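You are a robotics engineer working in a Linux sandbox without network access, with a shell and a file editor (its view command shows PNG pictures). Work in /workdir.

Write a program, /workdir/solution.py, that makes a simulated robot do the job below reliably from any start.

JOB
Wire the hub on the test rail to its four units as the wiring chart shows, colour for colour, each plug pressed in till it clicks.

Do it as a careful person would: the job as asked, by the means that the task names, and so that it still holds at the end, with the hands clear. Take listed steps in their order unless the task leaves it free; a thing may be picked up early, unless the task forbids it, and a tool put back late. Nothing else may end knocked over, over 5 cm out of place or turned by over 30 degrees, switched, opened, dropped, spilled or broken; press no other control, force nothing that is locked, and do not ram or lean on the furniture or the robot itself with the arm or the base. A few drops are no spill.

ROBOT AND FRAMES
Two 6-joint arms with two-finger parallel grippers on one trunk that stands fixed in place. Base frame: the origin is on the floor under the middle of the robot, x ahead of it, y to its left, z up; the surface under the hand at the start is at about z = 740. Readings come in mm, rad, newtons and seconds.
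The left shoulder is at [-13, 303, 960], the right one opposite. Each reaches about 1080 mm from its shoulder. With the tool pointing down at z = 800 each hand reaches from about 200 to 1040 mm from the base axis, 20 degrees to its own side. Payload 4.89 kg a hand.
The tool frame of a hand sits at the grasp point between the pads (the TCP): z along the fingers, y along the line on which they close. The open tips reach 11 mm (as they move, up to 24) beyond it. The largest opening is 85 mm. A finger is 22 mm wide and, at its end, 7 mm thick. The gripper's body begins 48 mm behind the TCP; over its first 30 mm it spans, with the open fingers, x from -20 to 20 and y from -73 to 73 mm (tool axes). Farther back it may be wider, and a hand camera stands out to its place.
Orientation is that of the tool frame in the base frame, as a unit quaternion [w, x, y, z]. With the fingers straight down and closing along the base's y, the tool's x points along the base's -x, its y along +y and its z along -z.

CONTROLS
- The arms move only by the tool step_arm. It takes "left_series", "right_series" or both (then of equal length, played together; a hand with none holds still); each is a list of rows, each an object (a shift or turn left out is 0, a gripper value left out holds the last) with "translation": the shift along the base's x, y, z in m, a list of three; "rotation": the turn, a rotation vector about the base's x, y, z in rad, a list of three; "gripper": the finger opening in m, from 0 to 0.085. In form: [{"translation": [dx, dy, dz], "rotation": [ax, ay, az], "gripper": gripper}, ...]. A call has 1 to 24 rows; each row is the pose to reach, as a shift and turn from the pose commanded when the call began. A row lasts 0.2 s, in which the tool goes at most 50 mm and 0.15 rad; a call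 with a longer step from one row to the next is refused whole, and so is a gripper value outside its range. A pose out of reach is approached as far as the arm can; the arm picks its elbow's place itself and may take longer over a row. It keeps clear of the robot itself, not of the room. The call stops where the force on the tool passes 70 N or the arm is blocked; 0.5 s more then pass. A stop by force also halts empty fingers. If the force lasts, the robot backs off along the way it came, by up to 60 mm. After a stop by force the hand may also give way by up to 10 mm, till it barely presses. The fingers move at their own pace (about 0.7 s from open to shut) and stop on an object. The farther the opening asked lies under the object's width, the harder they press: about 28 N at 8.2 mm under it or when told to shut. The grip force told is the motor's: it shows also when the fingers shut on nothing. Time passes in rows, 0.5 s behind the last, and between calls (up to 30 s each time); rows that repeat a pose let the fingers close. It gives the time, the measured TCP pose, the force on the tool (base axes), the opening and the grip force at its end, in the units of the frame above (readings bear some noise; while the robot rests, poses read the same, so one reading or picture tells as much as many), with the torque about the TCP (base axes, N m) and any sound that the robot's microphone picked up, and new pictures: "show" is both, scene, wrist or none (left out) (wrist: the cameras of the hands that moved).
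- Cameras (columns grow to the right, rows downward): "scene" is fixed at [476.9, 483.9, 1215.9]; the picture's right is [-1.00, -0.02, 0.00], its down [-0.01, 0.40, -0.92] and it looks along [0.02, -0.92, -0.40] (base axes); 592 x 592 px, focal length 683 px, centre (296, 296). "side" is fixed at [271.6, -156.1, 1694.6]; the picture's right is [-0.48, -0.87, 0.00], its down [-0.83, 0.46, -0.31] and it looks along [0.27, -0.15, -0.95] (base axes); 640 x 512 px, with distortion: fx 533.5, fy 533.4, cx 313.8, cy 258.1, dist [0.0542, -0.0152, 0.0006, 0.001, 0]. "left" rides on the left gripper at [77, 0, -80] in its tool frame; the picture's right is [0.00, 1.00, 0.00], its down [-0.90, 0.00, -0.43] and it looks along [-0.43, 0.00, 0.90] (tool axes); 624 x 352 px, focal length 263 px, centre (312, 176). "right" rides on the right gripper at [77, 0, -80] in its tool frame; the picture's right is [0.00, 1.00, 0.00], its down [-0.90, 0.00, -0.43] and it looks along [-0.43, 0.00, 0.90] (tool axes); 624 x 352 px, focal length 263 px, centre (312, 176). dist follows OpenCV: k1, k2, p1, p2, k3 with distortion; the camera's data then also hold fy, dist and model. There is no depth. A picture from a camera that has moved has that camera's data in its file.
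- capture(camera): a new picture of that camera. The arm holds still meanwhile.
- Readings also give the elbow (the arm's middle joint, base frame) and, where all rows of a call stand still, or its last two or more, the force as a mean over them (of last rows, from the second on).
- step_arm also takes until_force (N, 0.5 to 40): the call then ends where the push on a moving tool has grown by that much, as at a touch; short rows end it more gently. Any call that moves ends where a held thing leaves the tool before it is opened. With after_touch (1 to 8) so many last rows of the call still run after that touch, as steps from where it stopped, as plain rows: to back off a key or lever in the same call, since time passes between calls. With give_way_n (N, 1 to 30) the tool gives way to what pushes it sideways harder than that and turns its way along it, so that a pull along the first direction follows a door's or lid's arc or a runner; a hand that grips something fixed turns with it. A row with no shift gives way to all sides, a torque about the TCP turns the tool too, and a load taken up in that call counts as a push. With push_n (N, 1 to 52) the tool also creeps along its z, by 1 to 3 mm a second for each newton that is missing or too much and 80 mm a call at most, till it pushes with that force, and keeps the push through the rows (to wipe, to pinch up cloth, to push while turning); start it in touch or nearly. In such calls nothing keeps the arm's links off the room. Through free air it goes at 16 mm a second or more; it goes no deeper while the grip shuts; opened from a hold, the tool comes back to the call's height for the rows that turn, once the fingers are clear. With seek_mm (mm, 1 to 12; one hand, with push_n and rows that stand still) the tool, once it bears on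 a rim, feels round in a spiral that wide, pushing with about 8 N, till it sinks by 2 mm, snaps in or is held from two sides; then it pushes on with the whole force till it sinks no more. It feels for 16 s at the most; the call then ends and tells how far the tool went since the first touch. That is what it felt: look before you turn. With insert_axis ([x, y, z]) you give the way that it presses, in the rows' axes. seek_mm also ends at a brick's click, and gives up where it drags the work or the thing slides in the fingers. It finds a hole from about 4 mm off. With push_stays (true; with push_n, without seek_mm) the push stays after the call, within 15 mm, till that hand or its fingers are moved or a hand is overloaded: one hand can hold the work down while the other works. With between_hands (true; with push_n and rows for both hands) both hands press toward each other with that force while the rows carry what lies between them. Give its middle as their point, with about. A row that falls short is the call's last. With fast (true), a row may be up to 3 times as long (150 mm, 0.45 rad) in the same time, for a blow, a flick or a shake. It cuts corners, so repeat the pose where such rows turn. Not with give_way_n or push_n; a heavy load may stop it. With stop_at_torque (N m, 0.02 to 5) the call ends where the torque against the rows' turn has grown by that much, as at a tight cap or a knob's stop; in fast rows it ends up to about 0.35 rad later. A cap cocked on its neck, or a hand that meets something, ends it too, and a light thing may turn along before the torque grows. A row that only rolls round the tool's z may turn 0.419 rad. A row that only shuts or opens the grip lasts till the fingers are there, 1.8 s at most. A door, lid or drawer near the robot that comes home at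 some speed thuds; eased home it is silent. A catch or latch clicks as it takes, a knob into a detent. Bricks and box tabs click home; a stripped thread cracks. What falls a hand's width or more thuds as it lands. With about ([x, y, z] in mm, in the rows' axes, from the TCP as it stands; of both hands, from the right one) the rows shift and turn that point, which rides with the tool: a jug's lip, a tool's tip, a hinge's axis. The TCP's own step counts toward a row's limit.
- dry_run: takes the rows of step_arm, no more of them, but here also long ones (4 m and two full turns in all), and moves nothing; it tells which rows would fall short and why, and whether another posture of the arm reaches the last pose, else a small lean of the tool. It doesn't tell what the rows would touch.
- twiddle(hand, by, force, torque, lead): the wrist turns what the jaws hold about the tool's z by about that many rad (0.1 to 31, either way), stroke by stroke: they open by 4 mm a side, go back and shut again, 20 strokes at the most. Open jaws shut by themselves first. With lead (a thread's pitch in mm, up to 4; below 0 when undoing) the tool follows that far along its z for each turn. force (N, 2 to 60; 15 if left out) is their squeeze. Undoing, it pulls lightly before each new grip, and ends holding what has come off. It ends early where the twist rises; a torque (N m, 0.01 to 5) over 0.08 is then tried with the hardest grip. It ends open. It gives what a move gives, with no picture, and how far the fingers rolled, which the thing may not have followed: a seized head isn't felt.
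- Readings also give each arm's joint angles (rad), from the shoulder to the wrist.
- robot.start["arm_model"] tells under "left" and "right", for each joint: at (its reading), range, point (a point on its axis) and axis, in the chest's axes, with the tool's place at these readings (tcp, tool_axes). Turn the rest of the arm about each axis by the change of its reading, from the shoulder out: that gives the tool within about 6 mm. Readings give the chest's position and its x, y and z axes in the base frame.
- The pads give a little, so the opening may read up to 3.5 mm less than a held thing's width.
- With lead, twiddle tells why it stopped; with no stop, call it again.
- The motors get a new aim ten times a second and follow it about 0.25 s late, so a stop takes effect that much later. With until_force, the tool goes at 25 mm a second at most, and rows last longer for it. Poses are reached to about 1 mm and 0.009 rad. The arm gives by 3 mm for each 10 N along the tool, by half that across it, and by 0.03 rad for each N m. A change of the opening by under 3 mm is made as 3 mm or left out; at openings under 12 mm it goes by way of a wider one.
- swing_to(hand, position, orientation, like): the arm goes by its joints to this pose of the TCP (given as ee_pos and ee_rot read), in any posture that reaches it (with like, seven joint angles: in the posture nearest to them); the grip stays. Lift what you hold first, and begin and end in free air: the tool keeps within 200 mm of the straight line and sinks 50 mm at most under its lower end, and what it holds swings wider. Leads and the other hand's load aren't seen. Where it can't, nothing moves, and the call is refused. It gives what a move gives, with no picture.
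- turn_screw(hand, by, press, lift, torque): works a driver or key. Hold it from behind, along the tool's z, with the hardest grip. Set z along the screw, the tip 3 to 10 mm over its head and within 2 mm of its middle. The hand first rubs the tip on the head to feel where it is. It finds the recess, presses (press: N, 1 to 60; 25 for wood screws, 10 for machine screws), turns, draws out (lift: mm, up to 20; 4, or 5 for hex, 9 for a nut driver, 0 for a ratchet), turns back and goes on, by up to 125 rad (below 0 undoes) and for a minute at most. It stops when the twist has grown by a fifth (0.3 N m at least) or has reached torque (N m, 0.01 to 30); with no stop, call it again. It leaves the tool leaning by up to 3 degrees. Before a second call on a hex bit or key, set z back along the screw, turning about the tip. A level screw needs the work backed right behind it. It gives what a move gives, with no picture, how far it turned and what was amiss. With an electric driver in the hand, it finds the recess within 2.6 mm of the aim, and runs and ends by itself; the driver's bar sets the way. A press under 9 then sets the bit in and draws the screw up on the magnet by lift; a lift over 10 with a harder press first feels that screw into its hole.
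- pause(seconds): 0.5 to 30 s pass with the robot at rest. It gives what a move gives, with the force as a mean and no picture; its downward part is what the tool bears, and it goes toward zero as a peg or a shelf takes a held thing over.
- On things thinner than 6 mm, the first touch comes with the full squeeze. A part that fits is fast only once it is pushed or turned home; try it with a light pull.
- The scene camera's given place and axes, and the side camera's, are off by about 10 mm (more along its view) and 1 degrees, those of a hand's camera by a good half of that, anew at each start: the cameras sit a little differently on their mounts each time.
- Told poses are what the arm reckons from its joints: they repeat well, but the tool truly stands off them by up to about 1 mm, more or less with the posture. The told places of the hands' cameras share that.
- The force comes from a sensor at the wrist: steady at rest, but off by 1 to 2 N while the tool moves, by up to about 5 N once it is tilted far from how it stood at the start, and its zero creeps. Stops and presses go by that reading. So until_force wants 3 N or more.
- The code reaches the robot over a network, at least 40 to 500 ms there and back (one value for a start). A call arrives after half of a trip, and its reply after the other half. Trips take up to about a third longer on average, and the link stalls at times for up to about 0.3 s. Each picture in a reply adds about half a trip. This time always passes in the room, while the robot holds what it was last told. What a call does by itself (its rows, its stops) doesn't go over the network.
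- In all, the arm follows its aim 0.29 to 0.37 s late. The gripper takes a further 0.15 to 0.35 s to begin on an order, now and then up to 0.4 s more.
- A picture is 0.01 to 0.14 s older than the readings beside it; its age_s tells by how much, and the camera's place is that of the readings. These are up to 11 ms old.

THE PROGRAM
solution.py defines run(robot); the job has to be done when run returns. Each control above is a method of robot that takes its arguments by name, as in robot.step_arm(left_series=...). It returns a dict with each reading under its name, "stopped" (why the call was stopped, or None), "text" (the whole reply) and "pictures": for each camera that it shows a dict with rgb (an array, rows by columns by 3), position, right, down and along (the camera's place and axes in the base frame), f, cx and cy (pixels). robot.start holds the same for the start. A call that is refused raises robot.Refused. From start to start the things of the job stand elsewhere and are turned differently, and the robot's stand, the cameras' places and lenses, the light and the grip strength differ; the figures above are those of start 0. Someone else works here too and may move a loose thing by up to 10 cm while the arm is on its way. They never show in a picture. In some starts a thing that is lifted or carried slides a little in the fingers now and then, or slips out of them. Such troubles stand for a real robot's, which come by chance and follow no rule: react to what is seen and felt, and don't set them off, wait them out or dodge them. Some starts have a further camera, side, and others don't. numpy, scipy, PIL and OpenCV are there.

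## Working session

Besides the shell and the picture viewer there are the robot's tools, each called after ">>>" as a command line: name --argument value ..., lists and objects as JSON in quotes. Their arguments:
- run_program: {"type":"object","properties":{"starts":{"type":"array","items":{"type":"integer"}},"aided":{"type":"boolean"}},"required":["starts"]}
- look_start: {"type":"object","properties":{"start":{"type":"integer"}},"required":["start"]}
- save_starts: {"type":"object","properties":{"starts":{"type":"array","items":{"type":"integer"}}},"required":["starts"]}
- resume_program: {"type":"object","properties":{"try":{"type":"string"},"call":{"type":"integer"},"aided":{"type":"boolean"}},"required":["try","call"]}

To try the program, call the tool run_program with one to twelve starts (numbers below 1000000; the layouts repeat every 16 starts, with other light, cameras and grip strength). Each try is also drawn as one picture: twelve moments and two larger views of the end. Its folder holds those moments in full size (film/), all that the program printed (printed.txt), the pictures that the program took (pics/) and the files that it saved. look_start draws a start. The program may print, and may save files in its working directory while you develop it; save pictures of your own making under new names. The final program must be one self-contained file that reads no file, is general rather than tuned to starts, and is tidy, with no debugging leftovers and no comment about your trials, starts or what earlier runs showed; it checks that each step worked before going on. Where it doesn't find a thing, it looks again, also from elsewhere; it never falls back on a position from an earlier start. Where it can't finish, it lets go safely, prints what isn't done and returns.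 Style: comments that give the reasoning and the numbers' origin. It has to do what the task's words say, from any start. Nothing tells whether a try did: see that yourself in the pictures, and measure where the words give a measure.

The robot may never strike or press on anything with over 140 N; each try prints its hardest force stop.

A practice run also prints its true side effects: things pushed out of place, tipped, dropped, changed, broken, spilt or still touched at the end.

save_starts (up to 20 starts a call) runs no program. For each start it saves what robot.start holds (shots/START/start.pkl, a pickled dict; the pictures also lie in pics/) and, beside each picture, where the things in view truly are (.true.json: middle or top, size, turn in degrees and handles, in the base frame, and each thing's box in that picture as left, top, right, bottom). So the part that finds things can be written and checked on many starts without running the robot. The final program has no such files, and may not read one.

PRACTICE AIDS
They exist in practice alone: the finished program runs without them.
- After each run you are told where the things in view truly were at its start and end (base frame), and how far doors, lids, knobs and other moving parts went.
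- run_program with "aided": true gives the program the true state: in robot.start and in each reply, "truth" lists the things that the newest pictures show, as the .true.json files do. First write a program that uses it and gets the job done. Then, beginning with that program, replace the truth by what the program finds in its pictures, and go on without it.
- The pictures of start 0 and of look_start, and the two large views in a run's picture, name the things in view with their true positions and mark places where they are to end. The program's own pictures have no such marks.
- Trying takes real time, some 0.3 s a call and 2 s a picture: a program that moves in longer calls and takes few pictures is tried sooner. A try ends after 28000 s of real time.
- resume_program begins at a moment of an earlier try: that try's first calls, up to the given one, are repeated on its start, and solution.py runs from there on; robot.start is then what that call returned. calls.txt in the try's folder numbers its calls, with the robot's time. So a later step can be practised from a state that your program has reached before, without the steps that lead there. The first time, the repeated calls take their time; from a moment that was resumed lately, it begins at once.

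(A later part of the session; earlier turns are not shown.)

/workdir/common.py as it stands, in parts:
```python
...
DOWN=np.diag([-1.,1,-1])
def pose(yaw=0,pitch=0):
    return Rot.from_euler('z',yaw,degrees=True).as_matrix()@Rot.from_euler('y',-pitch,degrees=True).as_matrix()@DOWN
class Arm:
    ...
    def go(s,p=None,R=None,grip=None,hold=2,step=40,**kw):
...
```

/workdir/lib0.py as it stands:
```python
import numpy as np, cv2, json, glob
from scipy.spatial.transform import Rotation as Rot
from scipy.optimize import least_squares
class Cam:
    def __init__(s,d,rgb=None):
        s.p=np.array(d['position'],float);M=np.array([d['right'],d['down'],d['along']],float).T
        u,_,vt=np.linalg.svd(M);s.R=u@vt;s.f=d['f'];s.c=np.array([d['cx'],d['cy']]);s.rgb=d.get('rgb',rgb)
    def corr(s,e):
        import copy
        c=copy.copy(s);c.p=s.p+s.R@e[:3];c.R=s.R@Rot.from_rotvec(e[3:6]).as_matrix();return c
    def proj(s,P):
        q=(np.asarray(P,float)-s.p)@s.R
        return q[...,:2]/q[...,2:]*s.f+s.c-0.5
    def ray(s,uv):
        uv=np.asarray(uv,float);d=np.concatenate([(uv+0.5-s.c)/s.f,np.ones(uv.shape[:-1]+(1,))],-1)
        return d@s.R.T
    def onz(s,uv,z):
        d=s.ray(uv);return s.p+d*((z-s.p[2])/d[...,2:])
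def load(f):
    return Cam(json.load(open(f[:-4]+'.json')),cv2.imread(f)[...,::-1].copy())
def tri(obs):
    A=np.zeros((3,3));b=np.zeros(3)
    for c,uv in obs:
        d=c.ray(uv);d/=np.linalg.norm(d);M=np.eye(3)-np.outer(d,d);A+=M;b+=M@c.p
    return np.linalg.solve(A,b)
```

```bash
cd /workdir; python3 -c "
from lib0 import *
e=np.load('e0.npy')
L=lambda n:load(f'runs/003_start0/pics/{n:03d}_right.png').corr(e)
def show(n,x,y,ox,oy,pts,C,yaw):
    c=L(n);R=Rot.from_euler('z',yaw,degrees=True).as_matrix()
    for name,U,V,z in pts:
        uv=(x-40+(U-ox+.5)/6-.5,y-40+(V-oy+.5)/6-.5)
        print(n,name,((c.onz(uv,z)-C)@R).round(1))
show(21,325,210,0,0,[('b',143,233,750),('b',328,178,750),('b',380,364,750),('b',200,412,750),('nose',249,462,748),('nose',368,430,748),('boot',148,148,749),('boot',278,112,749),('cone',160,58,746),('cone',215,40,746)],[616,-438,745],17)
show(26,325,212,960,480,[('b',1132,672,750),('b',1288,678,750),('b',1276,803,750),('b',1124,795,750),('bb',1134,630,740),('nose',1354,695,748),('nose',1339,773,748),('nb',1342,671,742),('boot',1062,765,749),('boot',1066,680,749),('cone',1013,700,745),('cone',1013,680,745),('cone',1013,720,745)],[646,-34,745],-3)
show(24,340,245,480,0,[('b',634,205,750),('b',821,210,750),('b',803,385,750),('b',622,378,750),('bb',626,150,740),('nose',641,434,748),('nose',763,436,748),('boot',660,115,749),('boot',800,115,749)],[644,-82,745],-3)
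"
cat common.py > solution.py; cat >> solution.py <<'EOF'
def run(robot):
    L=Arm(robot,'left');A=Arm(robot,'right')
    L.go([450,250,1100])
    A.go([600,-270,900])
    A.go([620,-250,800],grip=27)
    A.go([620,-250,772])
    A.go([620,-250,755],step=1,until_force=4)
    A.go([620,-250,800],grip=15,hold=5)
    A.go([620,-250,772])
    A.go([620,-250,755],step=1,until_force=4)
    A.go([658,-274,800],grip=30,hold=3)
    A.go([658,-274,764.5],show='wrist')
    A.go(grip=0,hold=5,show='wrist')
    A.go([655,-274,790],step=10,show='wrist')
    A.go([655,-253,813.8],step=10,show='both')
    for i in range(9):
        A.go([660+2*i,-253,813.8],show='wrist' if i%4==0 else 'none')
    print(A.log[-1]['text'])
    pickle.dump(A.log,open('out.pkl','wb'))
EOF
```

```text
21 b [-8.7 -6.9  5. ]
21 b [-8.8  7.6  5. ]
21 b [7.1 7.3 5. ]
21 b [ 6.9 -7.1  5. ]
21 nose [13.3 -4.9  3. ]
21 nose [13.4  4.9  3. ]
21 boot [-14.8  -4.6   4. ]
21 boot [-14.6   5.5   4. ]
21 cone [-20.4  -1.9   1. ]
21 cone [-20.5   2.4   1. ]
26 b [-8.5  6.8  5. ]
26 b [7.2 7.2 5. ]
26 b [ 7.8 -7.9  5. ]
26 b [-8.1 -8.   5. ]
26 bb [-8.   6.1 -5. ]
26 nose [14.6  4.5  3. ]
26 nose [14.4 -5.1  3. ]
26 nb [14.3  3.8 -3. ]
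26 boot [-14.7  -5.4   4. ]
26 boot [-15.    4.8   4. ]
26 cone [-20.3  -0.4   0. ]
26 cone [-20.4   2.    0. ]
26 cone [-20.1  -2.8   0. ]
24 b [-8.4 -7.9  5. ]
24 b [-8.6  6.7  5. ]
24 b [7.  6.7 5. ]
24 b [ 7.  -7.9  5. ]
24 bb [-8.1 -8.  -5. ]
24 nose [13.6 -5.9  3. ]
24 nose [13.4  4.2  3. ]
24 boot [-15.6  -6.3   4. ]
24 boot [-16.1   4.5   4. ]
```

>>> run_program --starts '[0]' --aided true

```text
start 0: the program ran to its end; ended at 41 s after 22 calls; force stops 0; side effects: rail red lead a is still touched; picture: runs/004_start0/film.png
truly, at the start (base frame, mm): red signal lead middle [569.0, -298.0, 743.0]; red lead plug middle [663.0, -274.0, 745.0], turned -90.0 degrees; red lead plug middle [663.0, -322.0, 745.0], turned -90.0 degrees; yellow signal lead middle [551.0, -53.0, 743.0]; yellow lead plug middle [646.0, -34.0, 745.0], turned -93.0 degrees; yellow lead plug middle [644.0, -82.0, 745.0], turned -93.0 degrees; green signal lead middle [533.0, -487.0, 743.0]; green lead plug middle [616.0, -438.0, 745.0], turned -73.0 degrees; green lead plug middle [629.0, -484.0, 745.0], turned -73.0 degrees; blue signal lead middle [564.0, -174.0, 743.0]; blue lead plug middle [661.0, -174.0, 745.0], turned -105.0 degrees; blue lead plug middle [648.0, -221.0, 745.0], turned -105.0 degrees; tail servo middle [587.0, 78.0, 762.0], turned 0.0 degrees; tail servo middle [587.0, 130.0, 762.0], turned 0.0 degrees; servo arm middle [487.0, 181.0, 759.0], turned -90.0 degrees; thumb nut middle [487.0, 235.0, 764.0], turned -90.0 degrees
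truly, at the end (base frame, mm): red signal lead middle [581.0, -272.0, 759.0]; red lead plug middle [679.0, -253.0, 794.0], turned -90.0 degrees; red lead plug middle [665.0, -322.0, 745.0], turned -102.0 degrees; yellow signal lead middle [551.0, -53.0, 743.0]; yellow lead plug middle [646.0, -34.0, 745.0], turned -93.0 degrees; yellow lead plug middle [644.0, -82.0, 745.0], turned -93.0 degrees; green signal lead middle [533.0, -487.0, 743.0]; green lead plug middle [616.0, -438.0, 745.0], turned -73.0 degrees; green lead plug middle [629.0, -484.0, 745.0], turned -73.0 degrees; blue signal lead middle [564.0, -174.0, 743.0]; blue lead plug middle [661.0, -174.0, 745.0], turned -105.0 degrees; blue lead plug middle [648.0, -221.0, 745.0], turned -105.0 degrees; wiring chart middle [845.0, -331.0, 873.0], turned -91.0 degrees; thumb nut middle [487.0, 235.0, 764.0], turned -90.0 degrees; servo arm middle [487.0, 289.0, 759.0], turned -90.0 degrees; tail servo middle [587.0, 78.0, 762.0], turned 0.0 degrees

7 20.3 [657.7, -274.4, 799.8] [0.001, 0.0, 1.0, 0.0] F [-0.4, 0.1, -0.8] T [-0.02, -0.04, 0.0] w 30.4 0.1 None {}
8 21.6 [657.7, -274.3, 764.7] [0.001, 0.0, 1.0, 0.0] F [-0.3, 0.0, 0.3] T [0.01, -0.02, 0.02] w 30.4 0.1 None {}
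9 24.3 [657.7, -274.3, 764.8] [0.001, 0.0, 1.0, 0.0] F [-0.2, 0.1, 0.3] T [-0.01, 0.0, 0.01] w 15.2 27.6 None {}
10 26.1 [654.4, -274.4, 789.8] [0.001, 0.0, 1.0, 0.0] F [-0.2, 0.0, -0.9] T [0.0, -0.01, -0.01] w 15.2 27.9 None {}
11 28.2 [654.9, -253.3, 813.9] [0.001, 0.0, 1.0, 0.0] F [-0.1, -0.3, -0.2] T [0.04, -0.02, -0.01] w 15.2 27.6 None {}
12 29.7 [659.7, -253.3, 813.8] [0.001, 0.0, 1.0, 0.0] F [-0.4, -0.5, -0.3] T [0.06, -0.05, 0.0] w 15.2 27.9 None {}
13 31.1 [661.6, -253.5, 813.4] [0.001, 0.0, 1.0, 0.0] F [-0.7, -0.3, 0.0] T [0.05, -0.1, 0.02] w 15.2 27.7 None {}
14 32.6 [663.8, -253.1, 813.5] [0.001, 0.0, 1.0, 0.0] F [-0.2, -0.1, -0.1] T [0.0, -0.04, 0.01] w 15.2 28.1 None {}
15 34.0 [665.5, -253.1, 813.6] [0.001, 0.0, 1.0, 0.0] F [-1.7, 0.1, 0.2] T [0.0, -0.03, 0.01] w 15.2 27.5 None {}
16 35.4 [666.7, -253.1, 813.6] [-0.001, 0.0, 1.0, 0.0] F [-4.5, -0.4, 1.0] T [0.02, -0.02, 0.0] w 15.2 27.9 None {}
17 36.8 [667.3, -253.2, 813.9] [-0.003, 0.0, 1.0, 0.0] F [-8.1, -0.2, 2.0] T [-0.06, 0.06, -0.02] w 15.2 28.0 None {}
18 38.2 [668.8, -253.2, 813.8] [-0.004, -0.001, 1.0, 0.001] F [-11.4, 1.6, 2.9] T [0.03, 0.1, 0.04] w 14.8 27.4 None {}
19 39.6 [669.5, -253.2, 814.0] [-0.005, -0.001, 1.0, 0.001] F [-14.0, 1.3, 2.7] T [0.05, 0.15, 0.03] w 14.8 27.4 None {}
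20 41.0 [673.0, -252.9, 813.7] [-0.003, -0.001, 1.0, 0.001] F [-8.6, 1.7, 1.4] T [0.02, 0.05, 0.02] w 14.8 27.2 None {'heard': 'snap'}
time_s: 41.0
left_ee_pos: [449.6, 249.5, 1100.0]
left_ee_rot: [0.0, 0.0, 1.0, 0.0]
left_ft_force: [0.1, 0.0, -0.1]
left_mean force: [0.2, 0.16, -0.07]
left_torque: [-0.02, 0.04, 0.01]
left_grip_width: 85.2
left_gripper_force: 0.0
left_joint angles: [0.093, -0.206, 0.0, 1.864, 1.658, 1.571, 0.093]
left_elbow: [-27.1, 420.8, 1375.9]
right_ee_pos: [673.0, -252.9, 813.7]
right_ee_rot: [-0.003, -0.001, 1.0, 0.001]
right_ft_force: [-8.6, 1.7, 1.4]
right_mean force: [-8.51, 1.51, 1.37]
right_torque: [0.02, 0.05, 0.02]
right_grip_width: 14.8
right_gripper_force: 27.2
right_joint angles: [0.052, 0.572, 0.0, 1.728, 2.293, 1.569, 0.051]
right_elbow: [288.8, -401.0, 1316.9]
right joints allow a turn about the tool's z of: [2.967, -2.967]
chest position: [-0.2, 0.1, 960.0]
chest axes: [[1.0, 0.0, 0.0002], [0.0, 1.0, 0.0], [-0.0002, 0.0, 1.0]]
heard: snap
```

```bash
cd /workdir; head -8 runs/004_start0/printed.txt | cut -c1-250; python3 -c "
import pickle,numpy as np,cv2
o=pickle.load(open('runs/004_start0/out.pkl','rb'))
ims=[r['pictures']['right']['rgb'] for r in o if 'right' in r['pictures']]
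print(len(ims))
z=[cv2.resize(np.clip(i[160:352,232:424]*1.6,0,255).astype(np.uint8),None,fx=2.4,fy=2.4,interpolation=cv2.INTER_CUBIC) for i in ims]
sc=[r['pictures']['scene']['rgb'] for r in o if 'scene' in r['pictures']][0][250:520,40:310]
z.append(cv2.resize(np.clip(sc*1.6,0,255).astype(np.uint8),z[0].shape[:2]))
cv2.imwrite('v/a.png',np.vstack([np.hstack(z[:4]),np.hstack(z[4:8])])[...,::-1])
"
```

```text
0 3.0 [449.7, 249.6, 1100.0] [0.0, 0.0, 1.0, 0.0] F [0.3, -0.4, -0.1] T [0.04, 0.05, 0.0] w 85.2 0.1 None {}
0 6.0 [599.6, -269.8, 900.4] [0.0, -0.001, 1.0, 0.001] F [-0.3, -0.4, 0.0] T [0.05, -0.04, 0.01] w 85.2 0.1 None {}
1 7.8 [619.8, -250.1, 799.8] [0.001, 0.0, 1.0, 0.0] F [-0.4, -0.2, 0.2] T [0.04, -0.04, 0.02] w 27.6 0.1 None {}
2 9.1 [619.8, -250.0, 772.0] [0.001, 0.0, 1.0, 0.0] F [0.0, 0.0, 0.1] T [0.01, -0.01, 0.02] w 27.6 0.0 None {}
3 12.2 [619.8, -250.0, 763.6] [0.001, 0.0, 1.0, 0.0] F [-0.2, 0.0, 1.0] T [-0.01, -0.03, 0.0] w 27.6 0.1 stopped in row 12 (right hand): the force on the tool changed by as much as was asked; the commanded pose now lies on the row's line, as far alon
4 14.2 [619.9, -249.9, 799.9] [0.001, 0.0, 1.0, 0.0] F [-0.3, -0.2, -0.7] T [0.01, -0.03, 0.0] w 14.4 0.1 None {}
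5 15.6 [619.9, -249.9, 771.7] [0.001, 0.0, 1.0, 0.0] F [-0.3, 0.1, 0.4] T [0.0, -0.04, 0.01] w 14.4 0.0 None {}
6 18.5 [620.1, -249.7, 764.2] [0.001, 0.0, 1.0, 0.0] F [-0.3, -0.1, 1.0] T [0.02, -0.04, 0.02] w 14.4 0.1 stopped in row 12 (right hand): the force on the tool changed by as much as was asked; the commanded pose now lies on the row's line, as far alo
7
```

View /workdir/v/a.png

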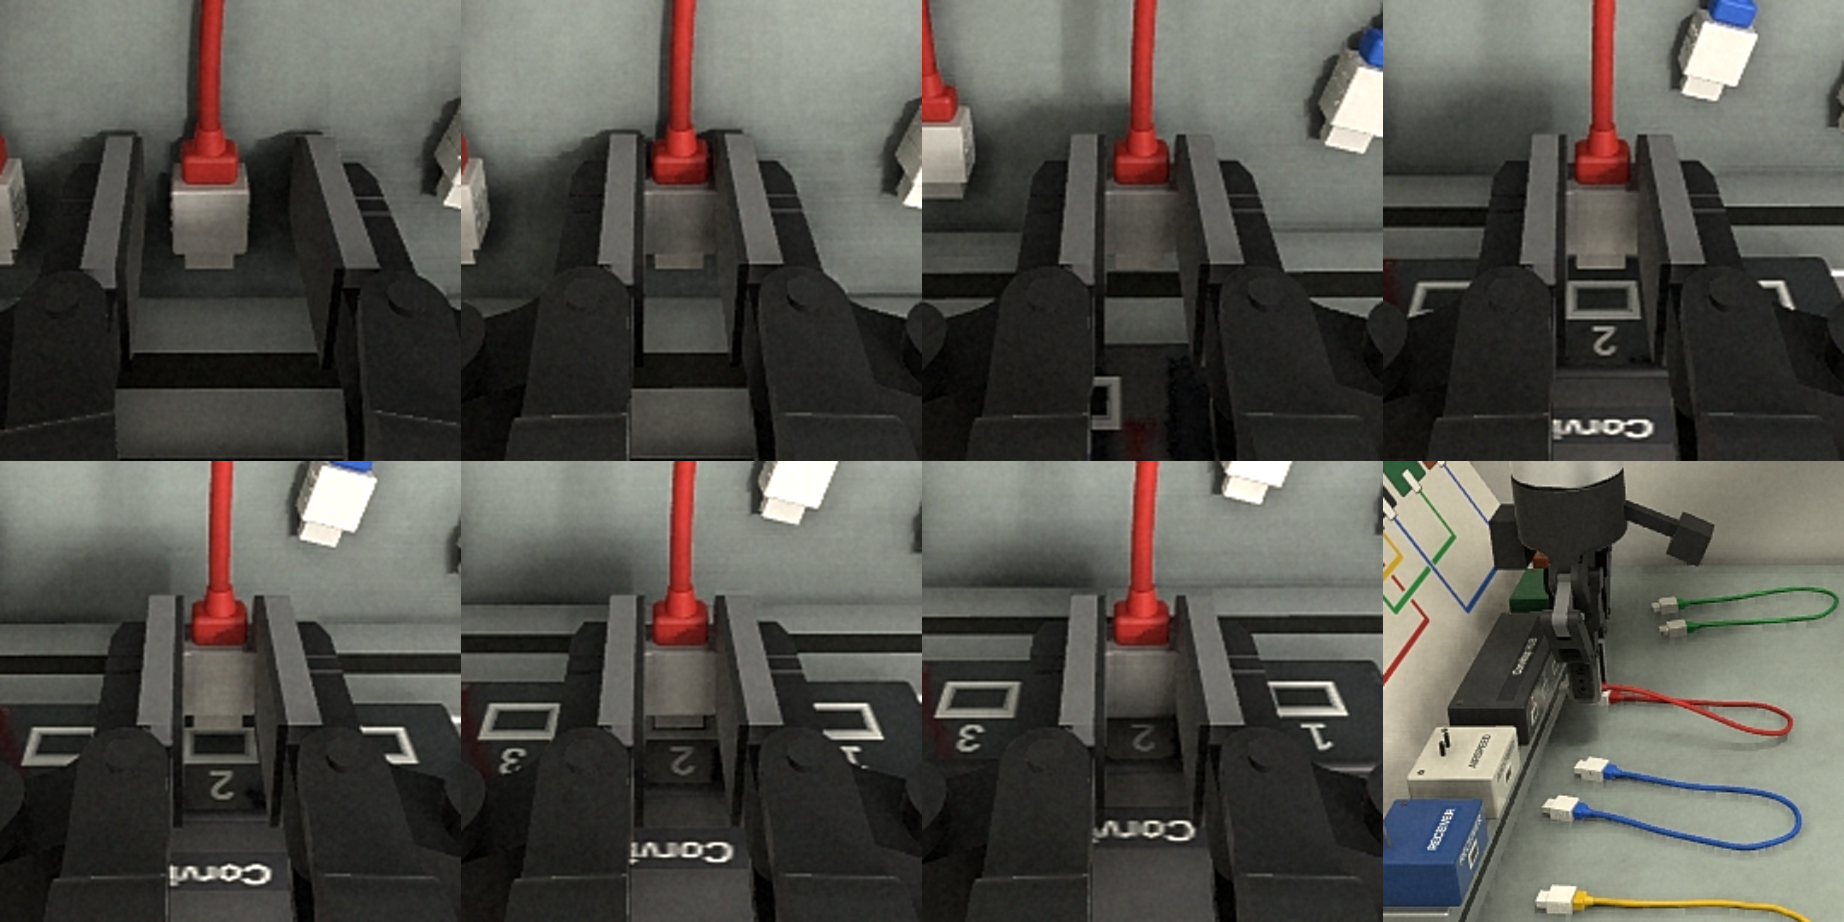

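```bash
cd /workdir; cat common.py > solution.py; cat >> solution.py <<'EOF'
def run(robot):
    A=Arm(robot,'right')
    A.p=np.array([655,-253,813.8]);A.R=DOWN
    for dy,dz in [(0,7),(0,3),(0,2),(0,1),(0,0),(0,-1),(0,-2),(0,-3),(1,0),(2,0),(3,0),(-1,0),(-2,0)]:
        print('off',dy,dz)
        A.go([660,-253+dy,813.8+dz])
        A.go([668,-253+dy,813.8+dz],step=3)
        r=A.go([672,-253+dy,813.8+dz],step=2)
        A.go([660,-253+dy,813.8+dz],step=4)
        if r.get('heard'):break
    A.go(show='wrist')
EOF
```

```text
(no output)
```

>>> resume_program --try "004_start0" --call 13 --aided true

```text
start 0: the program ran to its end; ended at 115 s after 53 calls; force stops 0; side effects: rail red lead a is still touched; picture: runs/005_start0/film.png
truly, at the start (base frame, mm): red signal lead middle [569.0, -298.0, 743.0]; red lead plug middle [663.0, -274.0, 745.0], turned -90.0 degrees; red lead plug middle [663.0, -322.0, 745.0], turned -90.0 degrees; yellow signal lead middle [551.0, -53.0, 743.0]; yellow lead plug middle [646.0, -34.0, 745.0], turned -93.0 degrees; yellow lead plug middle [644.0, -82.0, 745.0], turned -93.0 degrees; green signal lead middle [533.0, -487.0, 743.0]; green lead plug middle [616.0, -438.0, 745.0], turned -73.0 degrees; green lead plug middle [629.0, -484.0, 745.0], turned -73.0 degrees; blue signal lead middle [564.0, -174.0, 743.0]; blue lead plug middle [661.0, -174.0, 745.0], turned -105.0 degrees; blue lead plug middle [648.0, -221.0, 745.0], turned -105.0 degrees; tail servo middle [587.0, 78.0, 762.0], turned 0.0 degrees; tail servo middle [587.0, 130.0, 762.0], turned 0.0 degrees; servo arm middle [487.0, 181.0, 759.0], turned -90.0 degrees; thumb nut middle [487.0, 235.0, 764.0], turned -90.0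 degrees
truly, at the end (base frame, mm): red signal lead middle [574.0, -276.0, 758.0]; red lead plug middle [666.0, -256.0, 794.0], turned -90.0 degrees; red lead plug middle [665.0, -322.0, 745.0], turned -102.0 degrees; yellow signal lead middle [551.0, -53.0, 743.0]; yellow lead plug middle [646.0, -34.0, 745.0], turned -93.0 degrees; yellow lead plug middle [644.0, -82.0, 745.0], turned -93.0 degrees; green signal lead middle [533.0, -487.0, 743.0]; green lead plug middle [616.0, -438.0, 745.0], turned -73.0 degrees; green lead plug middle [629.0, -484.0, 745.0], turned -73.0 degrees; blue signal lead middle [564.0, -174.0, 743.0]; blue lead plug middle [661.0, -174.0, 745.0], turned -105.0 degrees; blue lead plug middle [648.0, -221.0, 745.0], turned -105.0 degrees; wiring chart middle [845.0, -331.0, 873.0], turned -91.0 degrees; thumb nut middle [487.0, 235.0, 764.0], turned -90.0 degrees; servo arm middle [487.0, 289.0, 759.0], turned -90.0 degrees; tail servo middle [587.0, 78.0, 762.0], turned 0.0 degrees
 1 0
32 82.0 [659.8, -252.6, 813.7] [0.001, 0.0, 1.0, 0.0] F [-0.3, 0.0, 0.0] T [0.0, -0.04, 0.0] w 14.8 28.3 None {}
33 83.8 [666.9, -252.3, 814.0] [-0.001, 0.0, 1.0, 0.0] F [-3.9, -0.1, 1.1] T [-0.01, -0.02, 0.01] w 14.8 27.8 None {}
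34 85.3 [667.7, -252.2, 814.1] [-0.005, 0.0, 1.0, -0.001] F [-14.6, -1.9, 3.7] T [0.03, 0.12, 0.02] w 14.8 27.7 None {}
35 87.1 [659.8, -252.5, 813.7] [0.001, 0.0, 1.0, 0.0] F [0.0, -0.1, 0.0] T [0.01, 0.02, 0.01] w 14.8 27.9 None {}
off 2 0
36 88.5 [659.7, -251.6, 813.8] [0.001, 0.0, 1.0, 0.0] F [0.0, -0.1, -0.1] T [0.0, 0.02, 0.01] w 14.8 28.1 None {}
37 90.3 [666.7, -251.4, 813.9] [-0.001, 0.0, 1.0, 0.0] F [-5.5, -0.5, 1.7] T [0.02, -0.01, 0.02] w 14.8 28.0 None {}
38 91.9 [667.5, -251.9, 813.8] [-0.005, 0.0, 1.0, -0.001] F [-14.8, -2.4, 4.2] T [0.0, 0.09, 0.01] w 14.8 27.7 None {}
39 93.7 [660.4, -251.0, 814.0] [0.001, 0.0, 1.0, 0.0] F [0.0, 0.0, -0.6] T [0.01, 0.0, 0.01] w 14.8 27.5 None {}
off 3 0
40 95.0 [660.4, -251.0, 813.9] [0.001, 0.0, 1.0, 0.0] F [0.2, 0.1, -0.3] T [0.0, 0.03, 0.0] w 14.8 28.0 None {}
41 96.8 [666.4, -250.2, 813.4] [-0.002, -0.001, 1.0, 0.0] F [-6.7, -0.6, 1.7] T [-0.01, 0.01, 0.03] w 14.8 27.8 None {}
42 98.4 [666.6, -250.2, 813.5] [-0.005, -0.001, 1.0, 0.0] F [-15.5, -1.7, 3.6] T [0.02, 0.15, 0.04] w 14.8 27.6 None {}
43 100.2 [659.9, -250.4, 813.6] [0.001, 0.0, 1.0, 0.0] F [0.1, 0.1, 0.0] T [0.0, 0.01, -0.01] w 14.8 27.9 None {}
off -1 0
44 101.6 [660.0, -254.7, 813.5] [0.001, 0.0, 1.0, 0.0] F [-0.5, 0.2, 0.0] T [-0.03, -0.07, 0.0] w 14.8 27.8 None {}
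45 103.3 [666.2, -254.3, 813.4] [-0.001, 0.0, 1.0, 0.0] F [-5.0, -0.1, 0.9] T [-0.08, 0.03, -0.03] w 14.8 28.2 None {}
46 104.9 [666.4, -254.2, 813.5] [-0.005, 0.001, 1.0, -0.001] F [-15.0, -0.7, 4.2] T [-0.11, 0.14, -0.09] w 14.8 28.2 None {}
47 106.7 [659.9, -254.7, 813.4] [0.001, 0.0, 1.0, 0.0] F [0.2, 0.3, -0.5] T [-0.04, 0.05, 0.0] w 14.8 27.7 None {}
off -2 0
48 108.1 [659.8, -255.7, 813.4] [0.001, 0.0, 1.0, 0.0] F [0.2, 0.3, -0.4] T [-0.03, 0.03, 0.0] w 14.8 27.6 None {}
49 109.9 [666.3, -255.7, 813.4] [-0.001, 0.0, 1.0, 0.0] F [-4.6, -0.1, 0.8] T [-0.05, 0.0, -0.02] w 14.8 27.5 None {}
50 111.5 [666.5, -255.6, 813.5] [-0.005, 0.001, 1.0, -0.001] F [-15.4, -0.9, 4.3] T [-0.06, 0.1, -0.06] w 14.8 27.8 None {}
51 113.2 [659.9, -255.7, 813.5] [0.001, 0.0, 1.0, 0.0] F [-0.3, -0.3, -0.4] T [0.03, -0.03, 0.0] w 14.8 28.0 None {}
52 114.6 [659.9, -255.7, 813.5] [0.001, 0.0, 1.0, 0.0] F [0.0, -0.1, -0.5] T [0.02, -0.01, -0.01] w 14.8 27.8 None {}
```

```bash
cd /workdir; awk '/^off/{printf "\n%s: ",$0;n=0;next}{n++; if(n==3) print $3,$4,$5,$10,$11,$12,$13}' runs/005_start0/printed.txt | grep .
```

```text
off 0 7: [666.2, -252.9, 821.1] F [-18.9, 0.6, 4.1]
off 0 3: [666.3, -253.3, 816.6] F [-18.2, 0.9, 4.6]
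off 0 2: [666.2, -253.2, 815.6] F [-18.5, -1.3, 4.3]
off 0 1: [667.7, -252.8, 814.3] F [-13.1, 1.1, 1.5]
off 0 0: [669.2, -252.8, 814.2] F [-9.9, 1.5, 2.4]
off 0 -1: [669.0, -252.7, 813.9] F [-10.7, 0.7, 5.0]
off 0 -2: [666.4, -253.1, 811.4] F [-15.3, -1.6, 4.3]
off 0 -3: [666.3, -253.1, 810.8] F [-15.6, -1.0, 3.9]
off 1 0: [667.7, -252.2, 814.1] F [-14.6, -1.9, 3.7]
off 2 0: [667.5, -251.9, 813.8] F [-14.8, -2.4, 4.2]
off 3 0: [666.6, -250.2, 813.5] F [-15.5, -1.7, 3.6]
off -1 0: [666.4, -254.2, 813.5] F [-15.0, -0.7, 4.2]
off -2 0: [666.5, -255.6, 813.5] F [-15.4, -0.9, 4.3]
```

```bash
cd /workdir; cat common.py > solution.py; cat >> solution.py <<'EOF'
def run(robot):
    A=Arm(robot,'right')
    A.p=np.array([655,-253,813.8]);A.R=DOWN
    A.go([664,-253-2,813.8+2.5])
    r=A.go(push_n=24,seek_mm=5,insert_axis=[1,0,0],hold=3,show='wrist')
    print(r['text'][r['text'].find('chest axes'):])
    A.p=np.array(r['right_ee_pos'])
    r=A.go(hold=3)
    A.go(grip=24,hold=4,show='wrist')
    A.go(A.p+[-2,0,40],show='wrist')
    A.go([620,-300,900],grip=50,show='both')
    pickle.dump(A.log,open('out.pkl','wb'))
EOF
```

```text
(no output)
```

>>> resume_program --try "004_start0" --call 13 --aided true

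```text
start 0: the program ran to its end; ended at 44 s after 6 calls; force stops 0; side effects: none; picture: runs/006_start0/film.png
truly, at the start (base frame, mm): red signal lead middle [569.0, -298.0, 743.0]; red lead plug middle [663.0, -274.0, 745.0], turned -90.0 degrees; red lead plug middle [663.0, -322.0, 745.0], turned -90.0 degrees; yellow signal lead middle [551.0, -53.0, 743.0]; yellow lead plug middle [646.0, -34.0, 745.0], turned -93.0 degrees; yellow lead plug middle [644.0, -82.0, 745.0], turned -93.0 degrees; green signal lead middle [533.0, -487.0, 743.0]; green lead plug middle [616.0, -438.0, 745.0], turned -73.0 degrees; green lead plug middle [629.0, -484.0, 745.0], turned -73.0 degrees; blue signal lead middle [564.0, -174.0, 743.0]; blue lead plug middle [661.0, -174.0, 745.0], turned -105.0 degrees; blue lead plug middle [648.0, -221.0, 745.0], turned -105.0 degrees; tail servo middle [587.0, 78.0, 762.0], turned 0.0 degrees; tail servo middle [587.0, 130.0, 762.0], turned 0.0 degrees; servo arm middle [487.0, 181.0, 759.0], turned -90.0 degrees; thumb nut middle [487.0, 235.0, 764.0], turned -90.0 degrees
truly, at the end (base frame, mm): red signal lead middle [582.0, -270.0, 760.0]; red lead plug middle [679.0, -253.0, 795.0], turned -90.0 degrees; red lead plug middle [665.0, -323.0, 746.0], turned -104.0 degrees; yellow signal lead middle [551.0, -53.0, 743.0]; yellow lead plug middle [646.0, -34.0, 745.0], turned -93.0 degrees; yellow lead plug middle [644.0, -82.0, 745.0], turned -93.0 degrees; green signal lead middle [533.0, -487.0, 743.0]; green lead plug middle [616.0, -438.0, 745.0], turned -73.0 degrees; green lead plug middle [629.0, -484.0, 745.0], turned -73.0 degrees; blue signal lead middle [564.0, -174.0, 743.0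]; blue lead plug middle [661.0, -174.0, 745.0], turned -105.0 degrees; blue lead plug middle [648.0, -221.0, 745.0], turned -105.0 degrees; wiring chart middle [845.0, -331.0, 873.0], turned -91.0 degrees; thumb nut middle [487.0, 235.0, 764.0], turned -90.0 degrees; servo arm middle [487.0, 289.0, 759.0], turned -90.0 degrees; servo arm middle [487.0, 181.0, 759.0], turned -90.0 degrees
0 29.7 [663.5, -255.1, 816.0] [0.001, 0.0, 1.0, 0.0] F [-0.4, -0.4, -0.2] T [0.04, -0.05, 0.01] w 15.2 27.8 None {}
1 36.3 [676.1, -252.5, 815.6] [-0.071, -0.002, 0.998, 0.002] F [-2.4, 0.1, 0.3] T [0.0, -0.07, 0.01] w 14.8 27.8 stopped in row 4 (right hand): it sank and bears again, or is held from two sides; the commanded pose is now the measured one {'the right tool went since the first touch': [10.2, 2.5, -0.3], 'heard': 'snap'}
chest axes: [[1.0, 0.0001, 0.0001], [-0.0001, 1.0, 0.0], [-0.0001, 0.0, 1.0]]
heard: snap
stopped in row 4 (right hand): it sank and bears again, or is held from two sides; the commanded pose is now the measured one
2 37.9 [676.1, -252.5, 815.6] [-0.071, -0.002, 0.998, 0.002] F [-1.6, 0.0, -0.5] T [0.02, -0.03, 0.0] w 14.8 27.6 None {}
3 40.1 [676.6, -252.0, 815.5] [-0.071, -0.002, 0.998, 0.002] F [-2.9, 1.6, -0.1] T [0.06, -0.01, -0.02] w 23.6 0.1 None {}
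4 41.7 [674.3, -253.0, 855.2] [-0.072, -0.003, 0.997, 0.002] F [0.2, -0.1, -0.5] T [0.01, 0.06, -0.01] w 24.0 0.1 None {}
5 43.6 [620.6, -299.5, 899.7] [-0.072, -0.003, 0.997, 0.002] F [0.3, -0.1, -0.3] T [0.03, 0.05, 0.01] w 50.0 0.0 None {}
```

```bash
cd /workdir; ls runs/006_start0/film; python3 -c "
import pickle,numpy as np,cv2
o=pickle.load(open('runs/006_start0/out.pkl','rb'))
ims=[r['pictures']['right']['rgb'] for r in o if 'right' in r['pictures']]
sc=[r['pictures']['scene']['rgb'] for r in o if 'scene' in r['pictures']][0][280:515,20:436]
z=ims[1:]+[cv2.resize(sc,(624,352))]
cv2.imwrite('v/a.png',np.clip(np.vstack([np.hstack(z[:2]),np.hstack(z[2:4])])[...,::-1]*1.4,0,255).astype(np.uint8))
"
cat common.py > solution.py; cat >> solution.py <<'EOF'
def run(robot):
    A=Arm(robot,'right')
    A.p=np.array([655,-253,813.8]);A.R=DOWN
    A.go([664,-253-2,813.8+2.5])
    r=A.go(push_n=24,seek_mm=5,insert_axis=[1,0,0],hold=3,about=[20,0,-19.5])
    A.p=np.array(r['right_ee_pos'])
    A.go(grip=24,hold=4)
    A.go(A.p+[-2,0,40],DOWN)
    # other end of the red lead to the receiver
    c=np.array([665,-323,0.]);d=np.array([np.cos(np.radians(-14)),np.sin(np.radians(-14)),0])
    A.go([630,-320,850],grip=27,show='wrist')
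    A.go(c-5.3*d+[0,0,800],pose(-14))
    A.go(c-5.3*d+[0,0,764.7])
    A.go(grip=0,hold=5)
    A.go(c-15*d+[0,0,790],step=15)
    A.go([635,-320,840],DOWN,step=20,show='both')
    A.go([635,-200,850],step=20,show='both')
    A.go([645,-65,830],step=20,show='both')
    A.go([662,-64.8,813.8],step=20,show='wrist')
    A.go([668,-64.8,813.8],step=3)
    for x in (672,675,677,679):
        r=A.go([x,-64.8,813.8],step=3)
        if r.get('heard'):break
    A.go(r['right_ee_pos'],grip=24,hold=4)
    A.go(A.p+[-2,0,40],DOWN)
    A.go([620,-170,900],grip=85,show='both')
    pickle.dump(A.log,open('out.pkl','wb'))
EOF
```

```text
00_26s.png
01_26s.png
02_28s.png
03_28s.png
04_36s.png
05_36s.png
06_42s.png
07_42s.png
08_44s.png
09_44s.png
10_44s.png
11_44s.png
```

View /workdir/v/a.png

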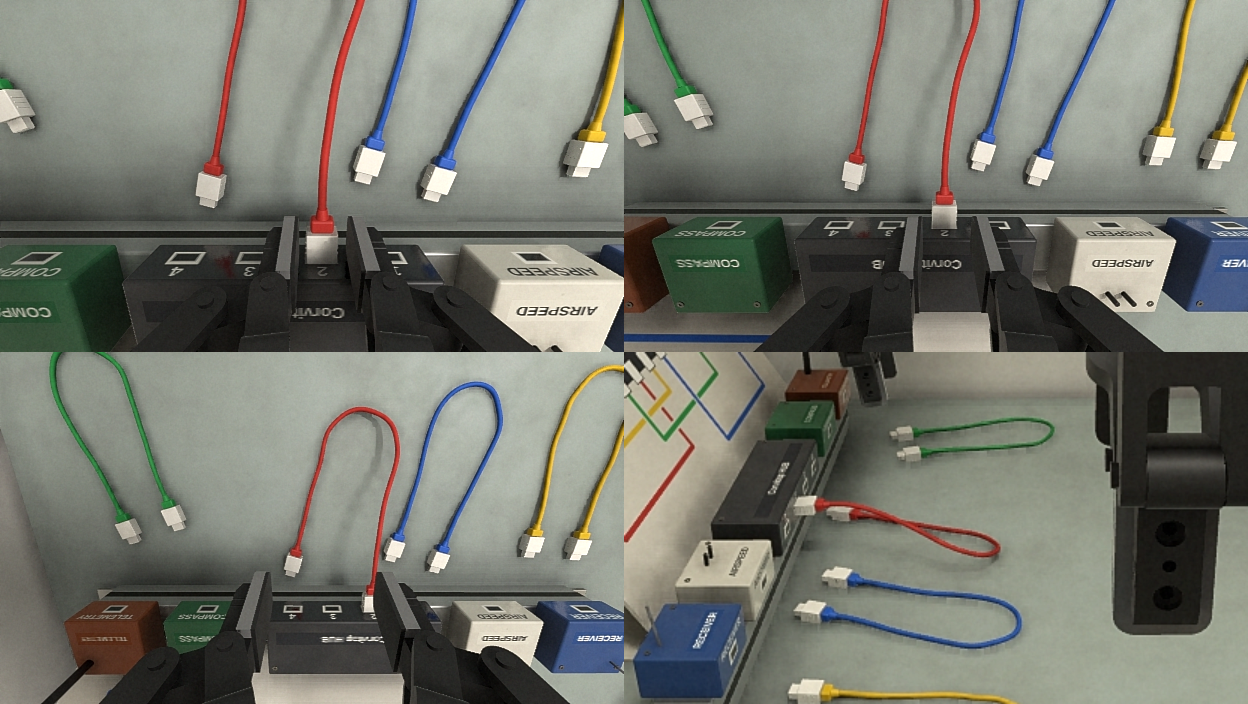

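>>> resume_program --try "004_start0" --call 13 --aided true

```text
start 0: the program ran to its end; ended at 67 s after 19 calls; force stops 0; side effects: none; picture: runs/007_start0/film.png
truly, at the start (base frame, mm): red signal lead middle [569.0, -298.0, 743.0]; red lead plug middle [663.0, -274.0, 745.0], turned -90.0 degrees; red lead plug middle [663.0, -322.0, 745.0], turned -90.0 degrees; yellow signal lead middle [551.0, -53.0, 743.0]; yellow lead plug middle [646.0, -34.0, 745.0], turned -93.0 degrees; yellow lead plug middle [644.0, -82.0, 745.0], turned -93.0 degrees; green signal lead middle [533.0, -487.0, 743.0]; green lead plug middle [616.0, -438.0, 745.0], turned -73.0 degrees; green lead plug middle [629.0, -484.0, 745.0], turned -73.0 degrees; blue signal lead middle [564.0, -174.0, 743.0]; blue lead plug middle [661.0, -174.0, 745.0], turned -105.0 degrees; blue lead plug middle [648.0, -221.0, 745.0], turned -105.0 degrees; tail servo middle [587.0, 78.0, 762.0], turned 0.0 degrees; tail servo middle [587.0, 130.0, 762.0], turned 0.0 degrees; servo arm middle [487.0, 181.0, 759.0], turned -90.0 degrees; thumb nut middle [487.0, 235.0, 764.0], turned -90.0 degrees
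truly, at the end (base frame, mm): red signal lead middle [611.0, -160.0, 782.0]; red lead plug middle [679.0, -253.0, 794.0], turned -90.0 degrees; red lead plug middle [679.0, -65.0, 794.0], turned -87.0 degrees; yellow signal lead middle [551.0, -53.0, 743.0]; yellow lead plug middle [646.0, -34.0, 745.0], turned -93.0 degrees; yellow lead plug middle [644.0, -82.0, 745.0], turned -93.0 degrees; green signal lead middle [533.0, -487.0, 743.0]; green lead plug middle [616.0, -438.0, 745.0], turned -73.0 degrees; green lead plug middle [629.0, -484.0, 745.0], turned -73.0 degrees; blue signal lead middle [564.0, -174.0, 743.0]; blue lead plug middle [661.0, -174.0, 745.0], turned -105.0 degrees; blue lead plug middle [648.0, -221.0, 745.0], turned -105.0 degrees; wiring chart middle [845.0, -331.0, 873.0], turned -91.0 degrees; tail servo middle [587.0, 78.0, 762.0], turned 0.0 degrees; tail servo middle [587.0, 130.0, 762.0], turned 0.0 degrees; thumb nut middle [487.0, 235.0, 764.0], turned -90.0 degrees
0 29.7 [663.5, -255.1, 816.0] [0.001, 0.0, 1.0, 0.0] F [-0.4, -0.4, -0.2] T [0.04, -0.05, 0.01] w 15.2 27.8 None {}
1 35.6 [673.8, -252.5, 814.1] [-0.011, 0.002, 1.0, 0.0] F [-2.1, -0.2, -0.4] T [0.02, -0.11, -0.03] w 15.2 27.8 stopped in row 4 (right hand): it sank and bears again, or is held from two sides; the commanded pose is now the measured one {'the right tool went since the first touch': [7.9, 2.4, -1.8], 'heard': 'snap'}
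2 37.8 [673.8, -252.6, 814.1] [-0.011, 0.002, 1.0, 0.0] F [-0.7, -0.3, -0.2] T [0.02, -0.07, -0.01] w 24.0 0.0 None {}
3 39.4 [672.1, -253.0, 853.7] [-0.002, -0.003, 1.0, 0.0] F [-0.1, 0.0, -0.6] T [0.0, 0.02, -0.02] w 24.0 0.0 None {}
4 41.0 [630.3, -320.0, 849.4] [-0.002, -0.003, 1.0, 0.0] F [0.0, 0.4, -0.1] T [-0.07, 0.02, 0.0] w 26.8 0.1 None {}
5 42.8 [660.4, -322.3, 799.5] [0.001, 0.12, 0.993, 0.0] F [-0.4, -0.4, 0.0] T [0.05, -0.05, 0.01] w 26.8 0.1 None {}
6 44.2 [660.1, -322.2, 764.3] [0.001, 0.12, 0.993, 0.0] F [0.2, 0.0, 0.4] T [0.01, 0.04, 0.01] w 26.8 0.1 None {}
7 46.6 [660.0, -322.1, 764.3] [0.001, 0.12, 0.993, 0.0] F [-0.1, 0.0, 0.3] T [-0.02, 0.0, 0.01] w 15.2 28.1 None {}
8 48.2 [650.7, -319.4, 790.1] [-0.002, 0.12, 0.993, 0.0] F [0.1, -0.4, -0.5] T [0.06, 0.02, -0.01] w 15.2 27.4 None {}
9 49.9 [635.6, -320.5, 839.9] [-0.003, -0.001, 1.0, 0.0] F [0.0, -0.1, -0.4] T [0.01, 0.01, 0.0] w 15.2 28.1 None {}
10 52.6 [635.4, -200.0, 849.6] [-0.003, -0.001, 1.0, 0.0] F [-0.2, -0.2, 0.0] T [0.0, -0.07, 0.0] w 14.8 28.0 None {}
11 55.4 [645.5, -65.4, 829.7] [0.0, -0.001, 1.0, -0.001] F [-0.4, -0.3, -0.2] T [0.02, -0.07, 0.0] w 14.8 27.4 None {}
12 57.1 [662.4, -65.0, 813.7] [0.0, -0.001, 1.0, -0.001] F [-0.4, -0.4, 0.4] T [0.01, -0.05, 0.01] w 14.8 28.1 None {}
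13 58.7 [667.5, -65.1, 813.2] [-0.002, -0.001, 1.0, -0.001] F [-3.2, 0.2, -1.1] T [-0.05, 0.02, 0.02] w 14.8 27.6 None {}
14 60.3 [669.6, -64.6, 813.3] [-0.004, -0.001, 1.0, -0.001] F [-9.2, -0.5, 0.5] T [-0.02, 0.06, 0.01] w 14.8 28.2 None {}
15 61.7 [674.0, -64.9, 813.1] [-0.003, -0.001, 1.0, -0.001] F [-7.0, -0.7, 0.4] T [0.02, 0.06, 0.02] w 14.8 27.6 None {'heard': 'snap'}
16 63.5 [674.2, -64.9, 812.6] [-0.003, -0.001, 1.0, -0.001] F [-0.3, 0.0, 0.1] T [-0.01, -0.03, 0.01] w 24.0 0.0 None {}
17 65.0 [672.0, -65.1, 852.6] [-0.001, -0.001, 1.0, 0.0] F [-0.2, 0.1, -0.5] T [-0.01, -0.03, -0.01] w 24.0 0.1 None {}
18 67.0 [620.2, -170.2, 899.6] [-0.001, -0.001, 1.0, -0.001] F [-0.1, -0.4, -0.2] T [0.05, 0.02, 0.0] w 85.2 0.1 None {}
```

```bash
cd /workdir; python3 -c "
import pickle,numpy as np,cv2
o=pickle.load(open('runs/007_start0/out.pkl','rb'))
rs=[r for r in o if 'scene' in r['pictures']]
z=[np.hstack([r['pictures']['right']['rgb'],cv2.resize(r['pictures']['scene']['rgb'][300:580,20:400],(478,352))]) for r in rs]
cv2.imwrite('v/a.png',np.clip(np.vstack(z)[...,::-1]*1.4,0,255).astype(np.uint8))
"
```

```text
(no output)
```

View /workdir/v/a.png

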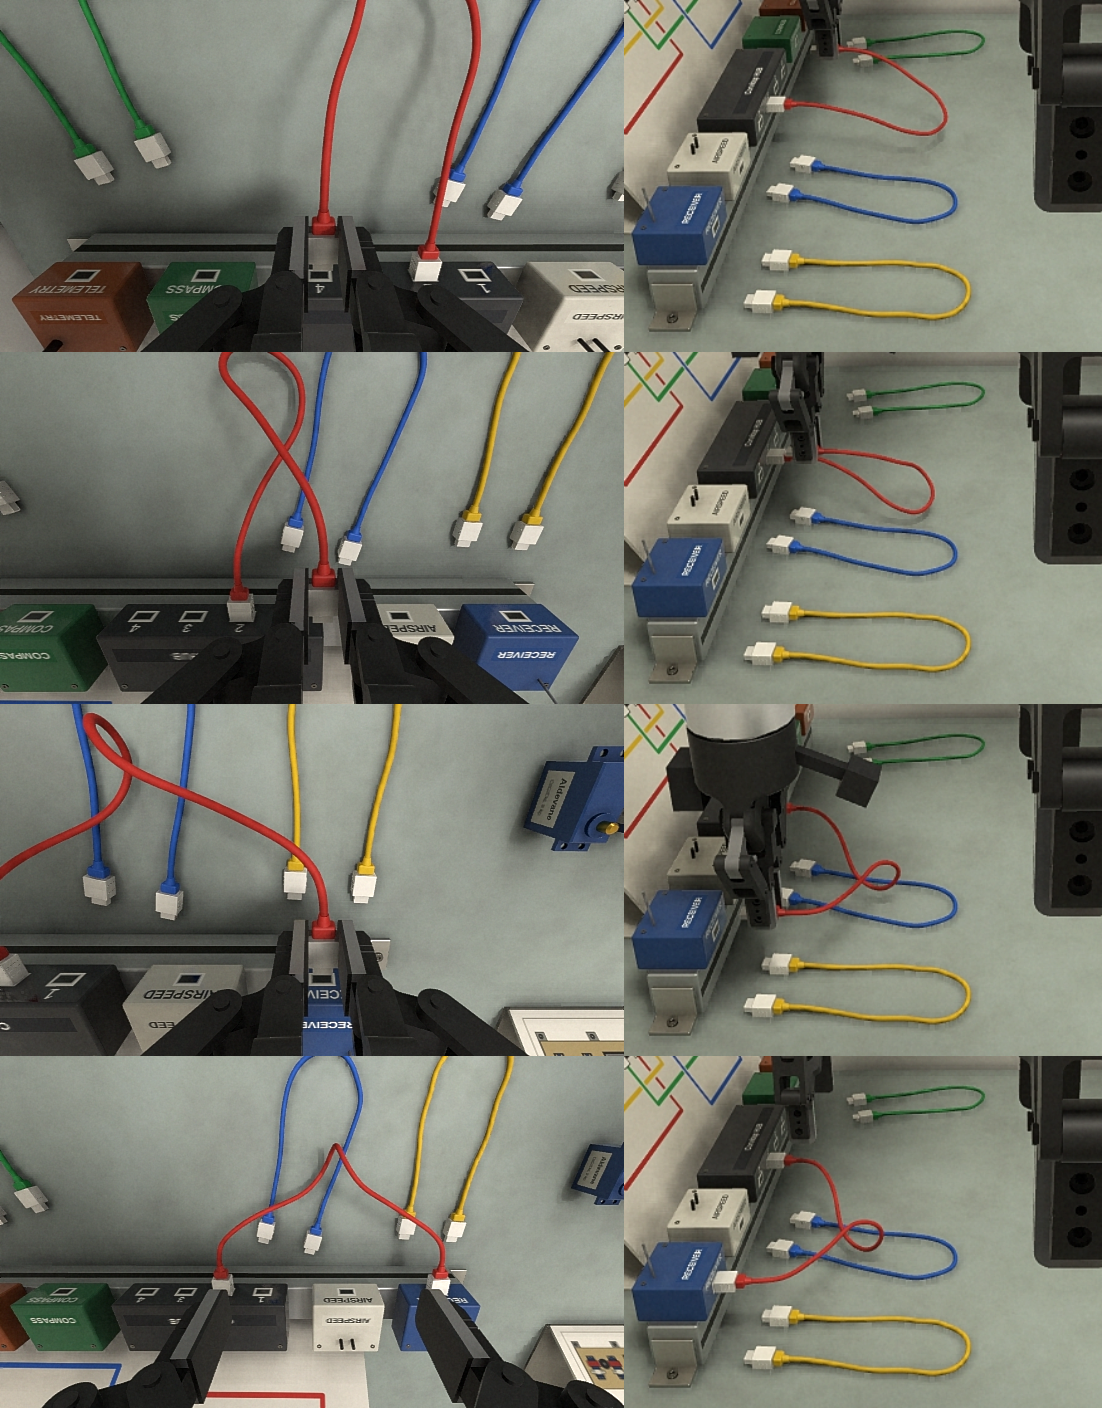

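```bash
cd /workdir; cat common.py > solution.py; cat >> solution.py <<'EOF'
import io,contextlib
def run(robot):
    out=[]
    with contextlib.redirect_stdout(io.StringIO()):
        L=Arm(robot,'left');A=Arm(robot,'right')
        L.go([300,350,1100])
        A.go([600,-430,900],grip=27)
        c=np.array([616,-438,0.]);d=np.array([np.cos(np.radians(17)),np.sin(np.radians(17)),0])
        A.go(c-5.3*d+[0,0,800],pose(17))
        A.go(c-5.3*d+[0,0,764.7])
        A.go(grip=0,hold=5)
        for p in [(600,-438,780),(560,-438,780),(520,-438,780),(480,-438,780),(480,-400,780),(480,-360,780),(480,-320,780),(480,-360,780),(480,-400,780),(480,-400,814),(480,-400,835),(520,-400,835),(560,-400,835),(600,-400,835),(640,-400,835),(660,-400,814),(660,-360,835),(660,-320,835),(600,-320,860),(600,-320,900),(600,-320,950)]:
            r=A.go(p,DOWN,step=15,show='scene')
            out.append(str(p)+' '+' '.join(str((t['centre'],t['yaw'],t['tilt'])) for t in r['truth'] if t['name']=='green lead plug'))
    print('\n'.join(out))
    pickle.dump(A.log,open('out.pkl','wb'))
EOF
```

```text
(no output)
```

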